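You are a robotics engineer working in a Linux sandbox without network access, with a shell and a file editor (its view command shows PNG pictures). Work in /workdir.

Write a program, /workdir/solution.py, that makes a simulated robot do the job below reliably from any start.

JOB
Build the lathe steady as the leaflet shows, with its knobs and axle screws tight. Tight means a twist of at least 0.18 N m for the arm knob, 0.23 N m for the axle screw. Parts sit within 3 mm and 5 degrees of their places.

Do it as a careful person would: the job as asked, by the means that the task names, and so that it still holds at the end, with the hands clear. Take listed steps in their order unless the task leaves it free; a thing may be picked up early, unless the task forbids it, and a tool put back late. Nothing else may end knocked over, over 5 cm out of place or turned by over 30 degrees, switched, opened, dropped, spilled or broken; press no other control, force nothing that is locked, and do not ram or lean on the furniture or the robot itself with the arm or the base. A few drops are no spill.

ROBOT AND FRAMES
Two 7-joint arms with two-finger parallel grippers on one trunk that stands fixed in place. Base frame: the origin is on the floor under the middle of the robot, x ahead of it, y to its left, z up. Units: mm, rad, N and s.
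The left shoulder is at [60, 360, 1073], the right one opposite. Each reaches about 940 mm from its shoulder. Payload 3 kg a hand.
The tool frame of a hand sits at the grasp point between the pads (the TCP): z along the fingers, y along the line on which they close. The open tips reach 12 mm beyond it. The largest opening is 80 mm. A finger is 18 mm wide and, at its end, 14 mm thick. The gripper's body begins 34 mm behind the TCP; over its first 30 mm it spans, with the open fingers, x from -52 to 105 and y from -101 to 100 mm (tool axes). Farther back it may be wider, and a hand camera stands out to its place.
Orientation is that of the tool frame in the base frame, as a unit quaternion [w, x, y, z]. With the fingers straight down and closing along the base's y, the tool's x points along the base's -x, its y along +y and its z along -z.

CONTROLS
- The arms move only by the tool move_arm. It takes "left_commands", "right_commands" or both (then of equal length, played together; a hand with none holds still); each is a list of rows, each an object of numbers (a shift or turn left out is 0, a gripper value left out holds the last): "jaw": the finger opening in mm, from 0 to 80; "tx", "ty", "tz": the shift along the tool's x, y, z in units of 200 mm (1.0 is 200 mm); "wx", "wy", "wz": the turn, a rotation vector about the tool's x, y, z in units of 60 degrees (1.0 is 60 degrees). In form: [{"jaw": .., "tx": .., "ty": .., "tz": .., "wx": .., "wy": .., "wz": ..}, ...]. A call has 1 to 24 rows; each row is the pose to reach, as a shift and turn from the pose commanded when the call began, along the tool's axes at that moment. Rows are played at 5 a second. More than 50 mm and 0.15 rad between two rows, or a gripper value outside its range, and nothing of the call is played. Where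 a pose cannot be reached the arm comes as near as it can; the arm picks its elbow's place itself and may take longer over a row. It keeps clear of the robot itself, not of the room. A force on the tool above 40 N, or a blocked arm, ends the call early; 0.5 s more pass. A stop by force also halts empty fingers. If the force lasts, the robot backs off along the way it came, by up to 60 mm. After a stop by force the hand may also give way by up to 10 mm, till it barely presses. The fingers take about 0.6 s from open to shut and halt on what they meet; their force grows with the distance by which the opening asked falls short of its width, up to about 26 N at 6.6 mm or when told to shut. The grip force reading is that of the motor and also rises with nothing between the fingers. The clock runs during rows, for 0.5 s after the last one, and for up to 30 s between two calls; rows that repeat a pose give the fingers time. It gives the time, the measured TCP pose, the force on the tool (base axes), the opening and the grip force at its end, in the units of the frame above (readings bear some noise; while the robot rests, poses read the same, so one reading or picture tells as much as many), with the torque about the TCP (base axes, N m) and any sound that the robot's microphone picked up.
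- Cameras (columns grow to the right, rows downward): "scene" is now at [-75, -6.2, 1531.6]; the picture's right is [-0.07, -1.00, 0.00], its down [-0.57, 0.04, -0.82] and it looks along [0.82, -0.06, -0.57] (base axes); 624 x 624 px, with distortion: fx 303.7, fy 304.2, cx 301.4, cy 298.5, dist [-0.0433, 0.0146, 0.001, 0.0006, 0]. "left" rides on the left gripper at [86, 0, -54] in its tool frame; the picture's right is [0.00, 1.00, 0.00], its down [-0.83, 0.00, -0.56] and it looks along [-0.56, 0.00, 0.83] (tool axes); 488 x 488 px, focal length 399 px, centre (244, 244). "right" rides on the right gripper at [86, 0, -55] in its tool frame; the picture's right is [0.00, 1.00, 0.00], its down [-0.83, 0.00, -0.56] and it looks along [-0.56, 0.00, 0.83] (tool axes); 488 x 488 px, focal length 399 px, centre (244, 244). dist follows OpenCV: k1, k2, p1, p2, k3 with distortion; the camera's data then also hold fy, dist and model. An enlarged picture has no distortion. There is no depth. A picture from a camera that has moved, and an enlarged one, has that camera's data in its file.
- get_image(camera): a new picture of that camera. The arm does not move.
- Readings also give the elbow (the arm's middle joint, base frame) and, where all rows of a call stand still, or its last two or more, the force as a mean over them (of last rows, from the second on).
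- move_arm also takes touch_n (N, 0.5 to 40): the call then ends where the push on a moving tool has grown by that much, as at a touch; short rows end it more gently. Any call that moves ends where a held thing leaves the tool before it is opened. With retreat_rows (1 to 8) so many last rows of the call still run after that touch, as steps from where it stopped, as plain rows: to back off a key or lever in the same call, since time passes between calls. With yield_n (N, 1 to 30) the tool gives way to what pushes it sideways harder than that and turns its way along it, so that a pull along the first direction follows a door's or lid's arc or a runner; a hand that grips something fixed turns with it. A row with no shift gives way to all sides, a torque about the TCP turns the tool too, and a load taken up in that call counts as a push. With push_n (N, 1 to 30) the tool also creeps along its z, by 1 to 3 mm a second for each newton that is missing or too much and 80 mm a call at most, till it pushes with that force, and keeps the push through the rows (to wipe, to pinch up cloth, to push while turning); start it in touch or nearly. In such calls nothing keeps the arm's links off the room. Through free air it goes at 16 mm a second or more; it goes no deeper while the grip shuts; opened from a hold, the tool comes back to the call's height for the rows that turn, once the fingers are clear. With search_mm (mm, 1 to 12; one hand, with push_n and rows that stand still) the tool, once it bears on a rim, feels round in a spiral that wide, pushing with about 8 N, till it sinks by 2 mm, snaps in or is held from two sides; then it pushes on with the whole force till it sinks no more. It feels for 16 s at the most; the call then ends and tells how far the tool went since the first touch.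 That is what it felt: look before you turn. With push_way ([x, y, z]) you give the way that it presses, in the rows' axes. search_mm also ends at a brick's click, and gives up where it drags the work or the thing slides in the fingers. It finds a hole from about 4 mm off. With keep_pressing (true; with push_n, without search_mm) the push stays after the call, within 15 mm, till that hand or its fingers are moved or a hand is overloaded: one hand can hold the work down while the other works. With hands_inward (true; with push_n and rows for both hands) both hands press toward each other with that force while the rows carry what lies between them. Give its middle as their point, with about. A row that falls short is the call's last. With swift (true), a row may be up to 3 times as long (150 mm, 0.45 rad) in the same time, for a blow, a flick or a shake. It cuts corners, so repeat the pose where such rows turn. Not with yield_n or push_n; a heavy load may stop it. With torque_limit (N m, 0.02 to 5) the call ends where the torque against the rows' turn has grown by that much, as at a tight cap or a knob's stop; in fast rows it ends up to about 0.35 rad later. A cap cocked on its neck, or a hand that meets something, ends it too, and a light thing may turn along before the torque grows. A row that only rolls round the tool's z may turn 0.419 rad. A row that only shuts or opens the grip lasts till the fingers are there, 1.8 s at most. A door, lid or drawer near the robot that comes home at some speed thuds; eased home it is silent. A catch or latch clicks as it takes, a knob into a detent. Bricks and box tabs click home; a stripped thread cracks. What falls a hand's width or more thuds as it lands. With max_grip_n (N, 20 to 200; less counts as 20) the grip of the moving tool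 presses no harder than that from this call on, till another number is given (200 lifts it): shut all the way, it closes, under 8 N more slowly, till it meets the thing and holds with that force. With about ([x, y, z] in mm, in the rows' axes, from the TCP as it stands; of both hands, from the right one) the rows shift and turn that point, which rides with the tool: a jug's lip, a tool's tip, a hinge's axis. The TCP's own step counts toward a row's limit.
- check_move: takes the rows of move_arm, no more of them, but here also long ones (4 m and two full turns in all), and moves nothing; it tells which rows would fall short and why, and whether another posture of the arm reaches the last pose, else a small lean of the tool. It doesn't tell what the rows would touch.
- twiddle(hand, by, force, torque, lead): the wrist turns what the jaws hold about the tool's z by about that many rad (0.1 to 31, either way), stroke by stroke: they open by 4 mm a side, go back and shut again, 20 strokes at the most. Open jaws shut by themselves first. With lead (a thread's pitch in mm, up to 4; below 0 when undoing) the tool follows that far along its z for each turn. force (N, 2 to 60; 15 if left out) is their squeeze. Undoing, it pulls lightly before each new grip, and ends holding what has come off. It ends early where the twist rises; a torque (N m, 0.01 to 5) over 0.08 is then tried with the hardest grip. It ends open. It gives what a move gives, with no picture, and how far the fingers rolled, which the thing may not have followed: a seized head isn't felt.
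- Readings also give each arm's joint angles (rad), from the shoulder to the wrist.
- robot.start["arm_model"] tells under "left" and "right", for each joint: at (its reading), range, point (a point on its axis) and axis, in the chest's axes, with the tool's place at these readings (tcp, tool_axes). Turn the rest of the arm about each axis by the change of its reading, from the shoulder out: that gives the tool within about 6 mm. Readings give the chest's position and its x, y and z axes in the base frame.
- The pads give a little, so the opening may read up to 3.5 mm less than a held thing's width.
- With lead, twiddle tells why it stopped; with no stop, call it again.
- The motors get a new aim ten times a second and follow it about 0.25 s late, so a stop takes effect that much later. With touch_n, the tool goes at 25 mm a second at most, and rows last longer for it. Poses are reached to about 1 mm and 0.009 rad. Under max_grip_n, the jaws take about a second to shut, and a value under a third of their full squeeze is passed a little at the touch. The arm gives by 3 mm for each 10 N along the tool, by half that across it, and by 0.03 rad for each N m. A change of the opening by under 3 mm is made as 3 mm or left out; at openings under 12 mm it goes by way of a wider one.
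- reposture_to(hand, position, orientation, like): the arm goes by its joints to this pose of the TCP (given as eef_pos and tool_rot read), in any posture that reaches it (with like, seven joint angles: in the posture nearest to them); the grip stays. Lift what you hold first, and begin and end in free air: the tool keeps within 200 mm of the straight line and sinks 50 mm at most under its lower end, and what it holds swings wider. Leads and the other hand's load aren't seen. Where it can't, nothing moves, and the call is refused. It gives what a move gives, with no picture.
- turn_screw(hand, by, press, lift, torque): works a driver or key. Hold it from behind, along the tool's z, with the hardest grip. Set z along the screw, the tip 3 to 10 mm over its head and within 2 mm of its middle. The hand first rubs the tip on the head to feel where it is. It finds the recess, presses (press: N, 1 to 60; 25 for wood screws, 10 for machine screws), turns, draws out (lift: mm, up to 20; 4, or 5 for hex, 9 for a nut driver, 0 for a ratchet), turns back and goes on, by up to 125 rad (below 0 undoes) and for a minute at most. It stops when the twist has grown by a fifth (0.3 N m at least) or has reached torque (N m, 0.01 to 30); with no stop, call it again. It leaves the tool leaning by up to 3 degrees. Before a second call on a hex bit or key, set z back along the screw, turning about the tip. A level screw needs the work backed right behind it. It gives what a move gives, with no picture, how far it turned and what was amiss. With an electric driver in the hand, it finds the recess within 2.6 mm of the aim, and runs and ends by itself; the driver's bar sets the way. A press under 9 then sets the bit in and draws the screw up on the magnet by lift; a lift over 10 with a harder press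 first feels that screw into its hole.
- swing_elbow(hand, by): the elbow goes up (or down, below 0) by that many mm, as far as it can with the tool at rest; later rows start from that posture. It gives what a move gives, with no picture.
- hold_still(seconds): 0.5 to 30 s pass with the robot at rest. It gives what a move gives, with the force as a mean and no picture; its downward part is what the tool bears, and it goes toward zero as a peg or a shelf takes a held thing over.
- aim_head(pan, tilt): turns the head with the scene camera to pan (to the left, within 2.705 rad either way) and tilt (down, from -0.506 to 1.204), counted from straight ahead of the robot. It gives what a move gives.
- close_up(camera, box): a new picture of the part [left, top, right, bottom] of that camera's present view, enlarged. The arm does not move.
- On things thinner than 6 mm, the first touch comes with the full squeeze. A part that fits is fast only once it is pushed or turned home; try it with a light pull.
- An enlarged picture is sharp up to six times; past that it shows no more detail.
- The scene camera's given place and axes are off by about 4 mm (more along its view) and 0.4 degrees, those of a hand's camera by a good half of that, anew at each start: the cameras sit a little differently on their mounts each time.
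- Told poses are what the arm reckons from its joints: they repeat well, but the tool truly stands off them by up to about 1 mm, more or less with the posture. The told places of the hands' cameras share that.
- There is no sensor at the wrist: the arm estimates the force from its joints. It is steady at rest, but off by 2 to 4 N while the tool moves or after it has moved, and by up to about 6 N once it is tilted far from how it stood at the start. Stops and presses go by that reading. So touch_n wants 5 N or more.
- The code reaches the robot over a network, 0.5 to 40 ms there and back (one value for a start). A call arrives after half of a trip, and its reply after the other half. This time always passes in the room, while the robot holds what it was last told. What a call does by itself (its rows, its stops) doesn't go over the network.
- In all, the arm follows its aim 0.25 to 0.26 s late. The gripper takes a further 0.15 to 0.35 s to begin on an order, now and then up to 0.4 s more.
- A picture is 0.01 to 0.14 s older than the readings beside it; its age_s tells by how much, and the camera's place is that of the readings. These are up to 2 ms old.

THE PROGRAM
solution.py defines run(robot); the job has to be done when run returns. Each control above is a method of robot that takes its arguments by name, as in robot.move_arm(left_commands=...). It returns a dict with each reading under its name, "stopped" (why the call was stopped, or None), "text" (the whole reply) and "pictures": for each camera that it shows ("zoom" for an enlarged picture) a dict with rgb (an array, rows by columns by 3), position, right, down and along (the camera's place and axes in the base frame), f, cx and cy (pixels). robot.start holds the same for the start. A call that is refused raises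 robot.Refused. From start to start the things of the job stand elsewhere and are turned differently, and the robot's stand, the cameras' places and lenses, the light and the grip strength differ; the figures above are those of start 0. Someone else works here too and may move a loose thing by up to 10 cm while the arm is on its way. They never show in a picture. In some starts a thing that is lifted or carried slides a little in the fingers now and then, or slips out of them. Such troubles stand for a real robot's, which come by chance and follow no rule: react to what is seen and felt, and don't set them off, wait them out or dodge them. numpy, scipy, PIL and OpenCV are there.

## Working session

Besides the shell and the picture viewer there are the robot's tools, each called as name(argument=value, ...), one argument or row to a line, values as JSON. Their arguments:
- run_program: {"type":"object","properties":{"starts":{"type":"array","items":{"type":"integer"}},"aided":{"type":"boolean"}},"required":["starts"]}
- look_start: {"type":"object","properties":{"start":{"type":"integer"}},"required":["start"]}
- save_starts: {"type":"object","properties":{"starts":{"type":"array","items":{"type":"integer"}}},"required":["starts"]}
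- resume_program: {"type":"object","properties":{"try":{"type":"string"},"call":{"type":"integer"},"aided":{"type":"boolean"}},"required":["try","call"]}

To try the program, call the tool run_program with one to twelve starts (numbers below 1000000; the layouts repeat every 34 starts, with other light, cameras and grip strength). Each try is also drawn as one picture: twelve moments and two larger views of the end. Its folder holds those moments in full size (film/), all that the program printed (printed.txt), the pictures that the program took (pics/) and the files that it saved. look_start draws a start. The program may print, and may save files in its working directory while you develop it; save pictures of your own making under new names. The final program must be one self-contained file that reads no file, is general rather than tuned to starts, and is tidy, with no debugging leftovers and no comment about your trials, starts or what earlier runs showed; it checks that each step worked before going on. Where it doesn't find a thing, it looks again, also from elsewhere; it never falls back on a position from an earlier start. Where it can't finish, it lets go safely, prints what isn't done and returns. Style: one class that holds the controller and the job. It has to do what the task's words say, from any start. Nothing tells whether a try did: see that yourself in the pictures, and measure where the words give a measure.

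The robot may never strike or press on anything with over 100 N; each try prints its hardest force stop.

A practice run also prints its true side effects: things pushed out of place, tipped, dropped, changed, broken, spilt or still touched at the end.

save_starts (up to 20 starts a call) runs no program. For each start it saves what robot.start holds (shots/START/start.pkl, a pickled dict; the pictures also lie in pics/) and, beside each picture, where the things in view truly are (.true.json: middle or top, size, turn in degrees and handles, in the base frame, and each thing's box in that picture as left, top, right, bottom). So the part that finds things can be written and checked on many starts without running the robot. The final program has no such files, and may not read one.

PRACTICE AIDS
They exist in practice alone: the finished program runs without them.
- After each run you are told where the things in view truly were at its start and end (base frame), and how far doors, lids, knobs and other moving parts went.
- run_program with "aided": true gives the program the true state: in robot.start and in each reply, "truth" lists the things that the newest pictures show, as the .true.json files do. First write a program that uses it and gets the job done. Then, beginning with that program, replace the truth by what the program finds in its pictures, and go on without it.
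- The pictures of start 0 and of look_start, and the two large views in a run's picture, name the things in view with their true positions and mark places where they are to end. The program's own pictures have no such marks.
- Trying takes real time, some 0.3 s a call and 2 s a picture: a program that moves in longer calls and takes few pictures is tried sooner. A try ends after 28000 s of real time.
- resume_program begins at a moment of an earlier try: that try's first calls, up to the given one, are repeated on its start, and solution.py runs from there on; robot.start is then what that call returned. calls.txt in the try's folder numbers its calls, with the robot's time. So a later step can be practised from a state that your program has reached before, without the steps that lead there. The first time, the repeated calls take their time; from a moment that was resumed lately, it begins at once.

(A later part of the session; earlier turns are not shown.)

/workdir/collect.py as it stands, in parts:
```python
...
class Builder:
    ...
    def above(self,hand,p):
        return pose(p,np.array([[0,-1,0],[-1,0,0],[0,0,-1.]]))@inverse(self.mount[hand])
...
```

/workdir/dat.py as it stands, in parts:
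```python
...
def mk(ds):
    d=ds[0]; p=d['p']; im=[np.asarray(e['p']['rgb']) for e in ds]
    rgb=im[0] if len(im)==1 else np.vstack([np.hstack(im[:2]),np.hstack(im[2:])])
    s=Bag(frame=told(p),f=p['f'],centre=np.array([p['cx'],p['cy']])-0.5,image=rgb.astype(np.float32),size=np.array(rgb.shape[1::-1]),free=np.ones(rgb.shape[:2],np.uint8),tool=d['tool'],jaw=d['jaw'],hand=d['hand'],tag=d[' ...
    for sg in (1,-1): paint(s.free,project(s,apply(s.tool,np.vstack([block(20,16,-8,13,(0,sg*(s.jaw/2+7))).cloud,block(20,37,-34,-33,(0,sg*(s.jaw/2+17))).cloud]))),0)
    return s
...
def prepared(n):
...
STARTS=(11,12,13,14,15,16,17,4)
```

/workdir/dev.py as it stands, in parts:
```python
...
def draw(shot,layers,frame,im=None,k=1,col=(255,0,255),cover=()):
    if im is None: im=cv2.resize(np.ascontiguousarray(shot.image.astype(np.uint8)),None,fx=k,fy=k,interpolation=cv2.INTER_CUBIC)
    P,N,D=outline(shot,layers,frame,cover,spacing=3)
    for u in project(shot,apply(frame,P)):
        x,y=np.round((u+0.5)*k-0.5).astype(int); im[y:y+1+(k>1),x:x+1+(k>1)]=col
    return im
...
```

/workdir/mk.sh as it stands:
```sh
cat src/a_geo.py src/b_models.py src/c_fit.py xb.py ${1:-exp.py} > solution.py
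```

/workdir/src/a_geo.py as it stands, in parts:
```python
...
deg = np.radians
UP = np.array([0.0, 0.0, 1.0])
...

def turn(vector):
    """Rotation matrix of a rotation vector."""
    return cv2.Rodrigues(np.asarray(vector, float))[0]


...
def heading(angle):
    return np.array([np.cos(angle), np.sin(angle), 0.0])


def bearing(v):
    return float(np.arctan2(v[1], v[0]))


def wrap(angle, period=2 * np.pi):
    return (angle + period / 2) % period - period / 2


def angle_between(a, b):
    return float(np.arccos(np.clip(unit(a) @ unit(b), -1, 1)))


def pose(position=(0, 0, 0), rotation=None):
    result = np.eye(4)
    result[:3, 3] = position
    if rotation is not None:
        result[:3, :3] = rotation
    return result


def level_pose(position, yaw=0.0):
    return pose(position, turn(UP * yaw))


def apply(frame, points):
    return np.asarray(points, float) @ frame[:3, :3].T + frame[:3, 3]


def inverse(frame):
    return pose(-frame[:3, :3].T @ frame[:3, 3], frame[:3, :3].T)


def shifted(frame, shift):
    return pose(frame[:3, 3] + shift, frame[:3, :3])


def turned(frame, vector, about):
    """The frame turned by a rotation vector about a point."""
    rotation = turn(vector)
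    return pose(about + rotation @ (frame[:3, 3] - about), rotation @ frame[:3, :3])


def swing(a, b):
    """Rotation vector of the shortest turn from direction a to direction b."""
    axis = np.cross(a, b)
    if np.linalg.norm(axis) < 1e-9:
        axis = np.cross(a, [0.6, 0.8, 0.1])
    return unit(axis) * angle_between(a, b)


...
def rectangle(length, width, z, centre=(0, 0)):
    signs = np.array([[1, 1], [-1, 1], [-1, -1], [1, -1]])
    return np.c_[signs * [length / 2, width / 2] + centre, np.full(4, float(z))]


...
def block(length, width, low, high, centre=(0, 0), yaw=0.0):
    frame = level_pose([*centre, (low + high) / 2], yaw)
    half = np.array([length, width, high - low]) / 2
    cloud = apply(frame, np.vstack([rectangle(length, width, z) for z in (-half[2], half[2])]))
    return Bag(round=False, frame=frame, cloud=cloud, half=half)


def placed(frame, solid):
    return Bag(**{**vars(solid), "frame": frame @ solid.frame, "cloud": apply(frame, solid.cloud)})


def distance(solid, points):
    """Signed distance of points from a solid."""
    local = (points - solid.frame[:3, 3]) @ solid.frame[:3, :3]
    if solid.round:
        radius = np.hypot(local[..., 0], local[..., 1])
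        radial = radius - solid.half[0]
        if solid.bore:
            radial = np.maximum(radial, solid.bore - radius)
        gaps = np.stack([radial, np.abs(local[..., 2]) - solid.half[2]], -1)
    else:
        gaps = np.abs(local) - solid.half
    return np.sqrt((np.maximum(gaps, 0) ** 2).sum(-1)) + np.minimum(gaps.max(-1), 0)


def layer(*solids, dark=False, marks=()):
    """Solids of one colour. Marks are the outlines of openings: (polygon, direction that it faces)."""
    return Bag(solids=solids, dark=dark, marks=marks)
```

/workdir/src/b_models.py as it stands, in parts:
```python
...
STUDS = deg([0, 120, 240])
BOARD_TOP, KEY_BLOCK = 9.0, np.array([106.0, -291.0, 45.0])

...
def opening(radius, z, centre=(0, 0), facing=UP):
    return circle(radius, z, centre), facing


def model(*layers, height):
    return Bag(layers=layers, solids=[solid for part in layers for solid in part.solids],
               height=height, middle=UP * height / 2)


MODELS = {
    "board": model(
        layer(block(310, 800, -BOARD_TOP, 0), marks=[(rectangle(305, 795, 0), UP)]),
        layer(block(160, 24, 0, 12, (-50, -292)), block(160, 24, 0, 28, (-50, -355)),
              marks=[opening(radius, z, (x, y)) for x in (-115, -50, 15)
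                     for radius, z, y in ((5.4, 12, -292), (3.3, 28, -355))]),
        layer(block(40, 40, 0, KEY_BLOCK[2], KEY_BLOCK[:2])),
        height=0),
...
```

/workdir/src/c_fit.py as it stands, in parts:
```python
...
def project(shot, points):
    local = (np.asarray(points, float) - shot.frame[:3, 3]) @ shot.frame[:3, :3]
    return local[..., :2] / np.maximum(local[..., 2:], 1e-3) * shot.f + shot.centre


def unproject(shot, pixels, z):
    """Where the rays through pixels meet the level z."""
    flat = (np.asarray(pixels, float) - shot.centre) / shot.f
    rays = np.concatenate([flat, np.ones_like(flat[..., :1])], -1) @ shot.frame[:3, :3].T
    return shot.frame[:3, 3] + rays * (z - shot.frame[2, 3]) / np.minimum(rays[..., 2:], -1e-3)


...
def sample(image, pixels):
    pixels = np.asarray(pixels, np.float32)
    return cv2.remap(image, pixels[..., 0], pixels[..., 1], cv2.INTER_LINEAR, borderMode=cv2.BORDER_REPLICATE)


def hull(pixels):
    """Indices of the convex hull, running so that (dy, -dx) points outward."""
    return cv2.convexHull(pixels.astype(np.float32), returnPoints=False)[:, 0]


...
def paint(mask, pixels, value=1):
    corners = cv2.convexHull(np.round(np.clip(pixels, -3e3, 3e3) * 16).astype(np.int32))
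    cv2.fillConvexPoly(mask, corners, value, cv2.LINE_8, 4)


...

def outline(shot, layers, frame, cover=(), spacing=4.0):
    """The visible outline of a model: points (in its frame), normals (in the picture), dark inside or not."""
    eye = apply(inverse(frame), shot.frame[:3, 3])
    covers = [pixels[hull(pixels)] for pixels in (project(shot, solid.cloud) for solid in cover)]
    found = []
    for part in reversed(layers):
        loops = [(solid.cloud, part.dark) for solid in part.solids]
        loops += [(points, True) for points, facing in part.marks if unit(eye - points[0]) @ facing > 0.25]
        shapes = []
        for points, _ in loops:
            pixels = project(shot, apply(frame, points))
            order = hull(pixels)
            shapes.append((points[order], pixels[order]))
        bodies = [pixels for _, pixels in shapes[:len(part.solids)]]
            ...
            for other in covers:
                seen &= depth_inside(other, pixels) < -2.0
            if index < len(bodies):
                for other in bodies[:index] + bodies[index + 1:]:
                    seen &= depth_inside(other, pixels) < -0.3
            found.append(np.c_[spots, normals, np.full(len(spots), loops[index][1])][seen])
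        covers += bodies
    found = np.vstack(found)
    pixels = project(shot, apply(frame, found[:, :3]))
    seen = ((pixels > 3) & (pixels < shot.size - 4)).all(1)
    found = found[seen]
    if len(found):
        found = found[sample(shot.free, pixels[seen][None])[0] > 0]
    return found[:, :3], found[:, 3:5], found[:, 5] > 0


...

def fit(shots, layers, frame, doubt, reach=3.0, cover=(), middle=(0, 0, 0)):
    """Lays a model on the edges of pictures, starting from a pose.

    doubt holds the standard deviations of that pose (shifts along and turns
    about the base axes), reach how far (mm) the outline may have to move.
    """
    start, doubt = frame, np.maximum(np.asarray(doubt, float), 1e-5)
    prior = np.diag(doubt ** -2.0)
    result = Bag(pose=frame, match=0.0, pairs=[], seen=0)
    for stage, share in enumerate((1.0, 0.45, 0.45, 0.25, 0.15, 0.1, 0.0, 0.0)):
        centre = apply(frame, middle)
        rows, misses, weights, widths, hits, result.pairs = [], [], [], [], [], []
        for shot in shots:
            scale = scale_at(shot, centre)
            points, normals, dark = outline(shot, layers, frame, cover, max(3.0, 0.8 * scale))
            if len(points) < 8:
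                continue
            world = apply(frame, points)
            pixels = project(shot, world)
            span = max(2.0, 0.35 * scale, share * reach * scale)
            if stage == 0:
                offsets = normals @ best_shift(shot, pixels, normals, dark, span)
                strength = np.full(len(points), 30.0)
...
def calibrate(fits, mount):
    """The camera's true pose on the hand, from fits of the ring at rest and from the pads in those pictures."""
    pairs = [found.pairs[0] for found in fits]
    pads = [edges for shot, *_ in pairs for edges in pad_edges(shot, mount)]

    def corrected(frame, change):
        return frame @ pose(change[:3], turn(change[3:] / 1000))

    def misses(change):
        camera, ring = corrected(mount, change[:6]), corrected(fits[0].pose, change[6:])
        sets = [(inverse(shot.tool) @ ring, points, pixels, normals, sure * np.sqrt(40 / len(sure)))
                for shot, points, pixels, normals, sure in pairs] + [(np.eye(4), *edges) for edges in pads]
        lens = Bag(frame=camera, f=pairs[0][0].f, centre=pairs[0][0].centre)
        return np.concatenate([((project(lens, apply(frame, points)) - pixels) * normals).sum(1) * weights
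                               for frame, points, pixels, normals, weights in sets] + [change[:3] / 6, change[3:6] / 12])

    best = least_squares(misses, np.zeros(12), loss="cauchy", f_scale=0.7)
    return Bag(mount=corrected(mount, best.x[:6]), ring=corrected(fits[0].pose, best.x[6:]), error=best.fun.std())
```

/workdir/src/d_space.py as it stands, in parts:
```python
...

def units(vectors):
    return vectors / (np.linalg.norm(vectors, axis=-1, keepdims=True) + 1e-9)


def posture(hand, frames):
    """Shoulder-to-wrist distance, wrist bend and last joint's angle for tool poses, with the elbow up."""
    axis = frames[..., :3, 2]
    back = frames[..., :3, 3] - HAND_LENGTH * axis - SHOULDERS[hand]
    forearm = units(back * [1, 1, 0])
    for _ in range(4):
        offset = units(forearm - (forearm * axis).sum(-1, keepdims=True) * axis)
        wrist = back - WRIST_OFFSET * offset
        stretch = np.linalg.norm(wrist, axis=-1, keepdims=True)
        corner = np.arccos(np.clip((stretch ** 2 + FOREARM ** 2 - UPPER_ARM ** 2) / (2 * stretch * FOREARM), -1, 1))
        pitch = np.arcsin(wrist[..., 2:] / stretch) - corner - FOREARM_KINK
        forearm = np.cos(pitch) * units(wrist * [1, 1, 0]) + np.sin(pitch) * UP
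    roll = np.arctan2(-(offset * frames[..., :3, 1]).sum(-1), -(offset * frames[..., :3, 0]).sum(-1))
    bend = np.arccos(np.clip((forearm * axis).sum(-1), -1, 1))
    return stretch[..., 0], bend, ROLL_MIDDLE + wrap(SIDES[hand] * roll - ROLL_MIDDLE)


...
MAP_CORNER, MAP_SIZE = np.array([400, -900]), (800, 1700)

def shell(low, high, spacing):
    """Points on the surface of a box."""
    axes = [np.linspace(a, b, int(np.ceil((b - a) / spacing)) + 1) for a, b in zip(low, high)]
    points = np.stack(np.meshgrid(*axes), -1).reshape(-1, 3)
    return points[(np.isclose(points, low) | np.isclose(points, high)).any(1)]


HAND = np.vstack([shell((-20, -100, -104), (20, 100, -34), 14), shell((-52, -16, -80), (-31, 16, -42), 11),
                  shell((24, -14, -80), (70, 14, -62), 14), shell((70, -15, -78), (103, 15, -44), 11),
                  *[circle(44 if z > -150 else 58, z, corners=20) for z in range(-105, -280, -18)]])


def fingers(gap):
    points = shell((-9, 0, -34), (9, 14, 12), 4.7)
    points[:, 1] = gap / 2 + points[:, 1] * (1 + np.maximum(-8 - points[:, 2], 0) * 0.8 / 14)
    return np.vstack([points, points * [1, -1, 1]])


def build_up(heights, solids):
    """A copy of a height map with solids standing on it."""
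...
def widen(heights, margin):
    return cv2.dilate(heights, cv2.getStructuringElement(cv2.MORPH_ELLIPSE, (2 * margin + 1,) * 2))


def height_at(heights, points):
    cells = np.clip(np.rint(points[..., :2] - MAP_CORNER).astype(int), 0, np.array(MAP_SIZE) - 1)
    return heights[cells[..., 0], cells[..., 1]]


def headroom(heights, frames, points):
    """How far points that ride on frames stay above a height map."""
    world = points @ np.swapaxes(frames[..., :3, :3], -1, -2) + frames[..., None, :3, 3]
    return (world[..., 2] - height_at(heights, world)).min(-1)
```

View /workdir/pics/m.png

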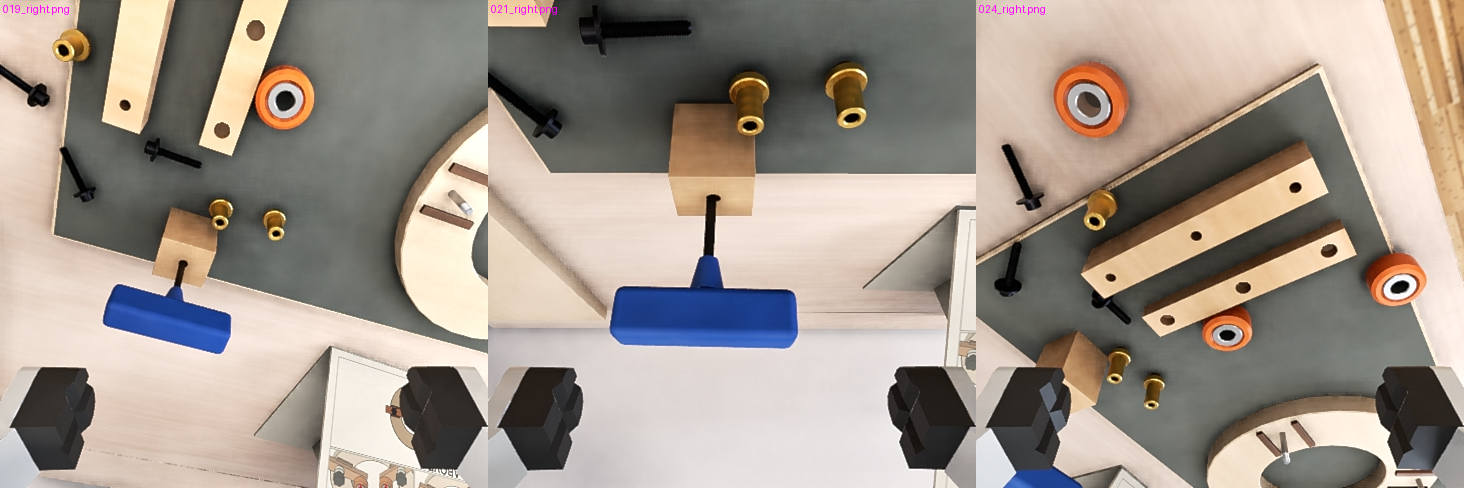

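```bash
cd /workdir
python3 - <<'E'
p='src/b_models.py'; s=open(p).read()
s=s.replace("np.array([106.0, -291.0, 45.0])","np.array([110.0, -290.0, 45.0])").replace("block(40, 40, 0, KEY_BLOCK[2], KEY_BLOCK[:2]))","block(36, 40, 0, KEY_BLOCK[2], KEY_BLOCK[:2]), marks=[opening(3.8, KEY_BLOCK[2], KEY_BLOCK[:2])])")
s=s.replace("layer(block(310, 800, -BOARD_TOP, 0), marks=[(rectangle(305, 795, 0), UP)])","layer(block(305, 795, -0.1, 0), dark=True)")
s=s.replace('''def model(*layers, height):
    return Bag(layers=layers, solids=[solid for part in layers for solid in part.solids],
               height=height, middle=UP * height / 2)
''','''def model(*layers, height):
    solids = [solid for part in layers for solid in part.solids]
    return Bag(layers=layers, solids=solids, height=height, middle=UP * height / 2,
               skin=np.vstack([skin(solid) for solid in solids]))
''')
open(p,'w').write(s)
p='src/a_geo.py'; s=open(p).read()
a=s.index('def distance(solid'); b=s.index('def layer(')
s=s[:a]+'''def shell(low, high, spacing):
    """Points on the surface of a box."""
    axes = [np.linspace(a, b, int(np.ceil((b - a) / spacing)) + 1) for a, b in zip(low, high)]
    points = np.stack(np.meshgrid(*axes), -1).reshape(-1, 3)
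    return points[(np.isclose(points, low) | np.isclose(points, high)).any(1)]


def skin(solid):
    """Points on the surface of a solid."""
    points = shell(-solid.half, solid.half, max(3.0, solid.half.max() / 12))
    if solid.round:
        across = np.abs(points[:, :2]).max(1) / (np.hypot(*points[:, :2].T) + 1e-9)
        points[:, :2] *= across[:, None]
    return apply(solid.frame, points)


'''+s[b:]
s=s.replace('''def turn(vector):''','''def units(vectors):
    return vectors / (np.linalg.norm(vectors, axis=-1, keepdims=True) + 1e-9)


def ramp(values, low, high):
    return np.clip((values - low) / (high - low), 0, 1)


def turn(vector):''',1)
open(p,'w').write(s)
p='src/d_space.py'; s=open(p).read()
a=s.index('def shell('); b=s.index('HAND = ')
s=s[:a]+s[b:]
a=s.index('def units('); b=s.index('def posture')
s=s[:a]+s[b:]
open(p,'w').write(s)
p='src/c_fit.py'; s=open(p).read()
s=s.replace("def outline(shot, layers, frame, cover=(), spacing=4.0):","def outline(shot, layers, frame, spacing):")
s=s.replace("""    covers = [pixels[hull(pixels)] for pixels in (project(shot, solid.cloud) for solid in cover)]
    found = []
""","""    covers, found = [], []
""")
s=s.replace("""    pixels = project(shot, apply(frame, found[:, :3]))
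    seen = ((pixels > 3) & (pixels < shot.size - 4)).all(1)
    found = found[seen]
    if len(found):
        found = found[sample(shot.free, pixels[seen][None])[0] > 0]
    return""","""    found = found[in_sight(shot, apply(frame, found[:, :3]))]
    return""")
s=s.replace('''def outline(shot,''','''def in_sight(shot, points):
    """Which points the picture shows: inside it, and behind neither the hand nor the shot's screen of heights."""
    pixels = project(shot, points)
    seen = ((pixels > 3) & (pixels < shot.size - 4)).all(1)
    seen[seen] = shot.free[tuple(np.rint(pixels[seen]).astype(int).T[::-1])] > 0
    if shot.screen is not None:
        rays = points[seen, None] + units(shot.frame[:3, 3] - points[seen])[:, None] * np.arange(4, 130, 5)[:, None]
        seen[seen] = (rays[..., 2] > height_at(shot.screen, rays) - 2).all(1)
    return seen


def outline(shot,''')
s=s.replace("def fit(shots, layers, frame, doubt, reach=3.0, cover=(), middle=(0, 0, 0)):","def fit(shots, layers, frame, doubt, reach, middle=(0, 0, 0)):").replace("outline(shot, layers, frame, cover, max","outline(shot, layers, frame, max")
s=s.replace("error=best.fun.std())","error=np.median(np.abs(best.fun)))")
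open(p,'w').write(s)
for p in ('dev.py','dat.py'):
    s=open(p).read(); s=s.replace("free=np.ones(rgb.shape[:2],np.uint8)","free=np.ones(rgb.shape[:2],np.uint8),screen=None").replace("outline(shot,layers,frame,cover,spacing=3)","outline(shot,layers,frame,3)"); open(p,'w').write(s)
E
rm pics/prep*.pkl
cat >> src/e_find.py <<'E'
COUNTS = {"arm": 3, "foot": 1, "wheel": 3, "knob": 3, "axle": 3, "screw": 3, "washer": 3}
BARS = ("arm", "foot")
REST_TILTS = {"arm": [0], "foot": [0], "washer": [0, 90], "wheel": [0, 90], "knob": [0, 53, 90, 180],
              "axle": [0, 99, 180], "screw": [80, 180]}


def tones(shot, ground, level):
    """Log colours, freed of exposure and cast so that the mat, which lies at `level`, reads zero."""
    logs = np.log(cv2.GaussianBlur(shot.image, (0, 0), 1) + 4)
    grid = np.stack(np.meshgrid(*[np.linspace(4, side - 5, 30) for side in shot.size]), -1)
    heights = height_at(ground, unproject(shot, grid, level))
    usable = (sample(shot.free, grid) > 0) & (np.abs(heights - level) < 35)
    expected = np.where(np.abs(heights - level)[..., None] < 1, 0, [0.74, 0.65, 0.63])
    offsets = (sample(logs, grid) - expected)[usable if usable.any() else ...]
    return logs - np.median(offsets.reshape(-1, 3), 0).astype(np.float32)


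def likeness(kind, logs):
    """How well colours (see tones) suit a kind of part, from 0 to 1."""
    red, green, blue = np.moveaxis(logs, -1, 0)
    light, warmth, hue = logs.mean(-1), red - blue, red - 2 * green + blue
    if kind in ("knob", "screw"):
        return ramp(-light, 0.15, 0.55) * (1 - ramp(warmth, 0.25, 0.5))
    if kind == "washer":
        return ramp(light, 0.1, 0.85) * (1 - ramp(warmth, 0.2, 0.4))
    if kind == "key":
        return ramp(-warmth, 0.25, 0.5)
    if kind in BARS:
        return ramp(warmth, 0.22, 0.36) * (0.6 + 0.4 * ramp(hue if kind == "arm" else -hue, -0.03, 0.03))
    return ramp(warmth, 0.3, 0.55) * (1 - 0.6 * ramp(hue, -0.1, 0.0) * (kind == "axle"))


def colour_share(kind, shots, frame):
    """How much of a part's place in the pictures has the part's colour."""
    solids = MODELS[kind].layers[-1].solids
    points = apply(frame, np.vstack([0.8 * skin(solid)[::3] + 0.2 * solid.frame[:3, 3] for solid in solids]))
    shown = [sample(shot.tones, project(shot, points)[None])[0][in_sight(shot, points)] for shot in shots]
    return float(likeness(kind, np.vstack(shown)).mean()) if sum(map(len, shown)) else 0.0


def centred(kind, centre, rotation):
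    return pose(centre - rotation @ MODELS[kind].middle, rotation)


def centre_of(thing):
    return apply(thing.pose, MODELS[thing.kind].middle)


def tilt_of(frame):
    return angle_between(frame[:3, 2], UP)


def lowered(kind, frame, ground):
    """The frame moved up or down till the part touches the ground."""
    return shifted(frame, -UP * headroom(ground, frame, MODELS[kind].skin))


def rest_attitudes(kind, tilt, step):
    """Rotations of a part that lies on a level surface with this tilt, every so many degrees around."""
    spin = turn(UP * deg(30 if kind == "knob" else 0))
    span = 360 if tilt % 180 or kind in BARS else 60 if kind == "knob" else 1
    return [turn(UP * yaw) @ turn([0, deg(tilt), 0]) @ spin for yaw in deg(np.arange(0, span, step))]


def snapped(kind, frame, ground):
    """The pose of rest on level ground that a measured pose stands for, or None if it leans on something."""
    tilt = min(REST_TILTS[kind], key=lambda rest: abs(deg(rest) - tilt_of(frame)))
    axis = heading(bearing(frame[:3, 2])) * np.sin(deg(tilt)) + UP * np.cos(deg(tilt))
    rest = lowered(kind, turned(frame, swing(frame[:3, 2], axis), apply(frame, MODELS[kind].middle)), ground)
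    points = apply(rest, MODELS[kind].skin)
    feet = points[points[:, 2] < points[:, 2].min() + 0.8]
    borne = feet[feet[:, 2] - height_at(ground, feet) < 1.2]
    sunk = abs(apply(rest, MODELS[kind].middle)[2] - apply(frame, MODELS[kind].middle)[2])
    if abs(deg(tilt) - tilt_of(frame)) > (0.06 if kind in BARS else 0.17) or sunk > 4:
        return None
    return rest if len(borne) > (0.8 if tilt % 180 else 0.4) * len(feet) else None


def examine(kind, shots, frame, ground, reach, loose=0.2):
    """Fits a loose part near a pose and rates the outcome. `loose` is the doubt about its tilt and heading."""
    shape = MODELS[kind]
    tip = min(loose, 0.06) if kind in BARS else loose
    found = fit(shots, shape.layers, frame, [reach, reach, 1.5 + 5 * tip, tip, tip, max(loose, 0.05)], reach, shape.middle)
    rest = snapped(kind, found.pose, ground)
    if rest is not None:
        found = fit(shots, shape.layers, rest, [2, 2, 0.4, 0, 0, 0.1], 2.0, shape.middle)
    afloat = abs(headroom(ground, found.pose, shape.skin))
    colour = colour_share(kind, shots, found.pose)
    merit = found.match * min(1.0, found.seen / 25) * ramp(colour, 0.1, 0.6) - 0.03 * min(5.0, max(0.0, afloat - 2.5))
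    return Bag(kind=kind, pose=found.pose, flat=rest is not None, merit=float(merit), match=found.match, colour=colour)


def stencil(kind, rotation, step):
    """A filter that answers to a part's outline as seen from above."""
    half = int((70 if kind in BARS else 32) / step)
    frame, body = centred(kind, np.zeros(3), rotation), np.zeros((2 * half + 1,) * 2, np.uint8)
    for solid in MODELS[kind].solids:
        paint(body, apply(frame, solid.cloud)[:, 1::-1] / step + half)
    around = cv2.dilate(body, np.ones((7, 7), np.uint8)).astype(np.float32) - body
    if kind == "washer" and rotation[2, 2] > 0.9:
        body[half - 1:half + 2, half - 1:half + 2], around[half - 1:half + 2, half - 1:half + 2] = 0, 14
    return (body / body.sum() - around / around.sum()).astype(np.float32)


def mosaic(shots, middle, step):
    """The colours of the level through `middle` from above, each point from the camera nearest over it."""
    ticks = np.arange(-230, 231, step), np.arange(-700, 701, step)
    points = middle + np.stack([*np.meshgrid(*ticks, indexing="ij"), np.zeros([len(t) for t in ticks])], -1)
    view, nearest = np.zeros(points.shape, np.float32), np.full(points.shape[:2], np.inf)
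    for shot in shots:
        pixels, aside = project(shot, points), np.abs(points[..., 1] - shot.frame[1, 3])
        better = ((pixels > 0) & (pixels < shot.size - 1)).all(-1) & (sample(shot.free, pixels) > 0) & (aside < nearest)
        view[better], nearest[better] = sample(shot.tones, pixels)[better], aside[better]
    return Bag(tones=view, points=points, seen=np.isfinite(nearest), step=step)


def guesses(kind, centre, rotations, ground):
    """Poses worth fitting for a part at a place: as it would lie flat, and as it would lean on a step there."""
    frames = [lowered(kind, centred(kind, centre, rotation), ground) for rotation in rotations]
    tips = [heading(a) * tip for a in deg(np.arange(0, 360, 30)) for tip in deg([5, 10, 20, 30, 42])]
    for frame in frames[:2]:
        middle = apply(frame, MODELS[kind].middle)
        if np.ptp(height_at(ground, apply(frame, MODELS[kind].skin * [1.2, 1.2, 1]))) > 2:
            leaning = np.array([turned(frame, tip, middle) for tip in tips])
            lowest = np.argsort(-headroom(ground, leaning, MODELS[kind].skin))
            frames += [lowered(kind, leaning[index], ground) for index in lowest[[0, 3]]]
    return frames


def find_parts(kind, wanted, shots, view, ground, taken):
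    """The best `wanted` loose parts of a kind. `taken` masks the places in the view that are accounted for."""
    rotations = [rotation for tilt in REST_TILTS[kind]
                 for rotation in rest_attitudes(kind, tilt, 10 if kind in BARS else 15)]
    evidence = (likeness(kind, view.tones) * ~taken).astype(np.float32)
    answers = np.array([cv2.filter2D(evidence, -1, stencil(kind, rotation, view.step)) for rotation in rotations])
    best, found = answers.max(0) * (view.seen & ~taken), []
    for _ in range(wanted + 6):
        peak = np.unravel_index(best.argmax(), best.shape)
        if best[peak] < 0.1 or sum(thing.merit > 0.6 for thing in found) >= wanted:
            break
        patch = tuple(slice(max(0, index - 3), index + 4) for index in peak)
        near = answers[(slice(None), *patch)].reshape(len(rotations), -1)
        order = np.argsort(-near.max(1))
        upright = [index for index in order if rotations[index][2, 2] > 0.9][:1]
        chosen = list(dict.fromkeys([*order[:1], *upright, *order[1:2 if kind in BARS else 4]]))
        centre = view.points[patch].reshape(-1, 3)[near[chosen[0]].argmax()]
        eye = min((shot.frame[:3, 3] for shot in shots), key=lambda place: abs(place[1] - centre[1]))
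        centre = centre + (eye - centre) * (height_at(ground, centre) + 8 - centre[2]) / (eye - centre)[2]
        facing = [shot for shot in shots if in_sight(shot, centre[None] + UP * 12)[0]] or shots
        thing = max((examine(kind, facing, frame, ground, 5.0)
                     for frame in guesses(kind, centre, [rotations[index] for index in chosen], ground)),
                    key=lambda thing: thing.merit)
        best[np.linalg.norm(view.points - view.points[peak], axis=-1) < 12] = 0
        if thing.merit > 0.3:
            best[footprint(thing, view, 5)] = 0
            if all(np.linalg.norm(centre_of(thing) - centre_of(other)) > 9 for other in found):
                found.append(thing)
    return sorted(found, key=lambda thing: -thing.merit)[:wanted]


def footprint(thing, view, margin):
    """The mask of a thing in a view from above."""
    mask = np.zeros(view.seen.shape, np.uint8)
    for solid in MODELS[thing.kind].solids:
        paint(mask, (apply(thing.pose, solid.cloud) - view.points[0, 0])[:, 1::-1] / view.step)
    return widen(mask, int(np.ceil(margin / view.step))) > 0


def bench_heights(board):
    """Height map of the bench and the board, with a wall where the leaflet stands and blocks for other things."""
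    solids = [block(900, 1500, -50, -BOARD_TOP, (255, 0)), block(310, 800, -BOARD_TOP, 0), *MODELS["board"].solids[1:],
              block(200, 760, 0, 300, (285, 0)), block(200, 220, 0, 25, (262, 555)), block(200, 220, 0, 25, (262, -555))]
    return build_up(np.zeros(MAP_SIZE, np.float32), [placed(board, solid) for solid in solids])


def solids_of(things):
    return [placed(thing.pose, solid) for thing in things for solid in MODELS[thing.kind].solids]


E
cat > det.py <<'E'
exec(open('/workdir/dat.py').read())
K={'steady foot':'foot','slotted arm':'arm','clamp washer':'washer','brass axle':'axle','steady wheel':'wheel','arm knob':'knob','axle screw':'screw'}
def scene(n):
    views,truth,ring=prepared(n); L=MODELS['board'].layers; t0=time.time()
    B=ring@level_pose([-12.5,0,0],np.pi/2); f=fit(views,L,B,[8,8,1,0,0,.02],8); B=f.pose
    for s in views:
        g=fit([s],L,B,[2,2,1,.002,.002,.004],3,apply(inverse(B),unproject(s,s.centre,749))); s.frame=B@inverse(g.pose)@s.frame
    R=Bag(kind='ring',pose=fit(views,MODELS['ring'].layers,ring,[3,3,.3,0,0,.02],3).pose); key=Bag(kind='key',pose=B@level_pose([108,-291,2],np.pi/2))
    ground=build_up(bench_heights(B),solids_of([R])); screen=build_up(ground,solids_of([key]))
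    for s in views: s.screen=screen; s.tones=tones(s,ground,B[2,3])
    view=mosaic(views,B[:3,3]+UP*6,2.0); H=height_at(screen,view.points)
    taken=(H<B[2,3]-20)|(H>B[2,3]+100)|((H>B[2,3]+5)&~footprint(R,view,0)); things=[]
    for kind,c in COUNTS.items():
        for t in find_parts(kind,c,views,view,ground,taken): things.append(t); taken=taken|footprint(t,view,2)
    return Bag(views=views,truth=truth,board=B,ring=R,key=key,things=things,ground=ground,view=view,time=time.time()-t0)
if __name__=='__main__':
  for n in [int(a) for a in sys.argv[1:]] or STARTS:
    S=scene(n); print('---',n,S.board[:3,3],'t %.1f'%S.time,len(S.things))
    pickle.dump(Bag(board=S.board,ring=S.ring,key=S.key,things=S.things),open(f'/workdir/pics/scene{n}.pkl','wb'))
    for k in COUNTS:
        out=[]
        for t in [t for t in S.things if t.kind==k]:
            c=centre_of(t); u=min([u for u in S.truth if K.get(u['name'])==k],key=lambda u:np.linalg.norm(u['centre']-c)); e=np.linalg.norm(u['centre']-c); dt=np.degrees(tilt_of(t.pose))-u['tilt']
            bad=e>2.5 or abs(dt)>4 or (k=='arm' and abs(wrap(bearing(t.pose[:3,0])-deg(u['yaw'])))>.05)
            out.append('%.2f'%t.merit+(' [m%.2f c%.2f e%.1f tilt %d%+.0f flat%d %s]'%(t.match,t.colour,e,u['tilt'],dt,t.flat,c.round()) if bad or t.merit<.5 else ''))
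        print('  ',k,*out,'MISSING' if len(out)<COUNTS[k] else '')
E
python3 det.py
```

```text
11 left [ 754.95 -113.97  749.46] 0.09
11 right [ 755.19 -112.13  749.16] 0.06
--- 11 [755.51 -99.48 748.67] t 7.9 17
   arm 0.99 0.91 0.80 
   foot 0.91 
   wheel 0.81 0.79 0.65 
   knob 0.90 [m0.95 c0.97 e4.9 tilt 3+0 flat0 [917. 311. 756.]] 0.76 0.52 
   axle 0.88 0.78 0.58 
   screw 0.68 [m0.75 c0.92 e118.0 tilt 79+6 flat0 [ 806. -521.  747.]] MISSING
   washer 0.98 [m0.98 c0.85 e2.7 tilt 0+0 flat1 [881.  93. 751.]] 0.98 0.72 [m0.87 c0.63 e776.1 tilt 38+33 flat0 [ 940. -770.  752.]] 
12 left [754.68 -63.56 748.64] 0.07
12 right [755.01 -63.32 748.41] 0.06
--- 12 [754.07 -50.51 749.09] t 7.3 18
   arm 0.95 0.82 0.79 [m0.79 c0.99 e2.7 tilt 7-0 flat0 [827. 388. 750.]] 
   foot 0.68 [m0.68 c1.00 e2.7 tilt 0+0 flat1 [812. 275. 764.]] 
   wheel 0.93 0.91 0.82 
   knob 0.55 [m0.55 c0.93 e142.1 tilt 0+0 flat1 [897. 283. 761.]] 0.47 [m0.47 c0.84 e3.2 tilt 0+53 flat1 [756. 265. 762.]] 0.30 [m0.30 c0.97 e4.9 tilt 0+53 flat1 [750. 202. 762.]] 
   axle 0.81 0.80 0.67 
   screw 0.81 [m0.81 c0.95 e76.8 tilt 79+1 flat1 [ 799. -427.  755.]] 0.76 [m0.91 c0.99 e71.4 tilt 79-1 flat0 [ 789. -462.  746.]] MISSING
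   washer 0.92 [m0.99 c0.81 e6.5 tilt 0+0 flat0 [875. 124. 759.]] 0.91 [m0.99 c0.82 e6.4 tilt 0+1 flat0 [784. 156. 759.]] 0.63 [m0.78 c0.64 e845.6 tilt 0+109 flat0 [ 938. -721.  753.]] 
13 left [755.46 -62.67 748.41] 0.07
13 right [755.25 -63.63 748.5 ] 0.06
--- 13 [754.26 -50.95 750.07] t 6.0 19
   arm 0.87 0.84 0.81 [m0.81 c0.99 e2.4 tilt 0+5 flat0 [603. 227. 757.]] 
   foot 0.96 
   wheel 0.85 0.79 0.57 
   knob 0.78 [m0.78 c0.95 e171.4 tilt 0+0 flat1 [858. 140. 760.]] 0.75 0.67 [m0.67 c0.80 e80.9 tilt 0+90 flat1 [862. 389. 755.]] 
   axle 0.83 0.77 0.77 
   screw 0.90 0.82 [m0.82 c0.98 e43.8 tilt 96+1 flat0 [ 598. -345.  754.]] 0.78 [m0.78 c0.92 e205.3 tilt 96-16 flat1 [ 760. -505.  747.]] 
   washer 0.96 0.95 0.71 [m0.86 c0.63 e818.9 tilt 39+70 flat0 [ 941. -721.  754.]] 
14 left [755.8  -61.95 748.92] 0.06
14 right [755.11 -63.28 748.96] 0.07
--- 14 [755.3  -49.89 747.85] t 6.3 17
   arm 0.89 0.88 0.84 
   foot 0.37 [m0.37 c0.60 e937.6 tilt 0+10 flat0 [ 620. -744.  756.]] 
   wheel 0.88 0.87 0.86 
   knob 0.95 0.93 [m0.93 c0.96 e64.3 tilt 0+0 flat1 [766. 398. 750.]] 0.90 [m0.90 c0.96 e217.2 tilt 0+0 flat1 [907. 171. 760.]] 
   axle 0.90 0.85 0.74 
   screw 0.86 [m0.86 c1.00 e217.6 tilt 79+1 flat1 [ 816. -287.  754.]] MISSING
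   washer 0.94 0.92 0.60 [m0.82 c0.62 e831.7 tilt 47+24 flat0 [ 949. -721.  752.]] 
15 left [755.   -62.71 748.65] 0.07
15 right [754.7  -62.68 748.85] 0.06
--- 15 [755.17 -50.35 749.47] t 8.8 17
   arm 0.99 0.80 0.75 
   foot 0.53 [m0.53 c0.60 e1155.8 tilt 0+10 flat0 [ 621. -743.  758.]] 
   wheel 0.93 0.88 0.87 
   knob 0.77 0.48 [m0.48 c0.95 e61.1 tilt 0+0 flat1 [900. 184. 760.]] MISSING
   axle 0.82 0.80 0.69 
   screw 0.84 [m0.84 c0.96 e87.7 tilt 79+1 flat1 [ 592. -484.  747.]] 0.66 [m0.66 c0.93 e66.0 tilt 79+1 flat1 [ 630. -490.  748.]] MISSING
   washer 0.93 [m0.99 c0.86 e5.6 tilt 0+0 flat0 [876. 132. 758.]] 0.84 [m0.95 c0.85 e7.6 tilt 0+1 flat0 [688. 125. 761.]] 0.63 [m0.84 c0.59 e753.5 tilt 28+44 flat0 [ 943. -721.  753.]] 
16 left [754.99 -64.05 749.64] 0.06
16 right [754.55 -62.12 748.73] 0.06
--- 16 [755.1  -49.13 748.48] t 7.7 18
   arm 0.99 0.92 0.91 
   foot 0.93 
   wheel 0.88 0.79 0.34 [m0.34 c0.61 e7.6 tilt 20+103 flat0 [ 645. -456.  758.]] 
   knob 0.80 0.77 MISSING
   axle 0.79 0.76 0.71 
   screw 0.81 0.69 0.35 [m0.36 c0.59 e45.2 tilt 79+1 flat1 [ 662. -301.  755.]] 
   washer 0.98 0.97 0.66 [m0.81 c0.62 e881.9 tilt 0+108 flat0 [ 941. -721.  752.]] 
17 left [ 754.43 -113.16  748.42] 0.07
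17 right [ 754.95 -113.48  748.96] 0.06
--- 17 [ 755.5  -100.75  748.58] t 5.7 19
   arm 0.99 0.94 0.69 
   foot 0.95 
   wheel 0.86 0.67 0.32 [m0.32 c0.64 e14.5 tilt 0+90 flat1 [ 853. -476.  768.]] 
   knob 0.91 0.90 0.79 
   axle 0.91 0.72 0.55 
   screw 0.78 [m0.78 c0.93 e58.9 tilt 79+14 flat0 [ 798. -511.  748.]] 0.68 0.66 
   washer 0.96 0.56 [m0.71 c0.92 e761.6 tilt 29+72 flat0 [ 944. -770.  752.]] 0.54 [m0.69 c0.65 e758.4 tilt 29+79 flat0 [ 934. -771.  753.]] 
4 left [ 754.63 -163.48  749.29] 0.08
4 right [ 754.82 -163.81  748.94] 0.07
--- 4 [ 755.42 -149.91  750.35] t 8.0 19
   arm 0.90 0.89 0.84 [m0.90 c0.98 e2.0 tilt 0+9 flat0 [748. 145. 756.]] 
   foot 0.95 
   wheel 0.92 0.91 0.47 [m0.48 c0.61 e28.0 tilt 0+15 flat0 [ 649. -475.  786.]] 
   knob 0.92 0.73 0.57 [m0.57 c0.93 e122.7 tilt 0+0 flat1 [840.  56. 761.]] 
   axle 0.88 0.74 0.72 
   screw 0.87 0.84 [m0.84 c0.97 e204.3 tilt 79+1 flat1 [ 824. -372.  756.]] 0.36 [m0.36 c0.81 e201.1 tilt 79+101 flat1 [ 811. -373.  772.]] 
   washer 0.79 0.68 [m0.87 c0.64 e867.4 tilt 0+107 flat0 [ 945. -821.  754.]] 0.54 [m0.69 c0.65 e864.2 tilt 29+79 flat0 [ 934. -821.  754.]] 
```

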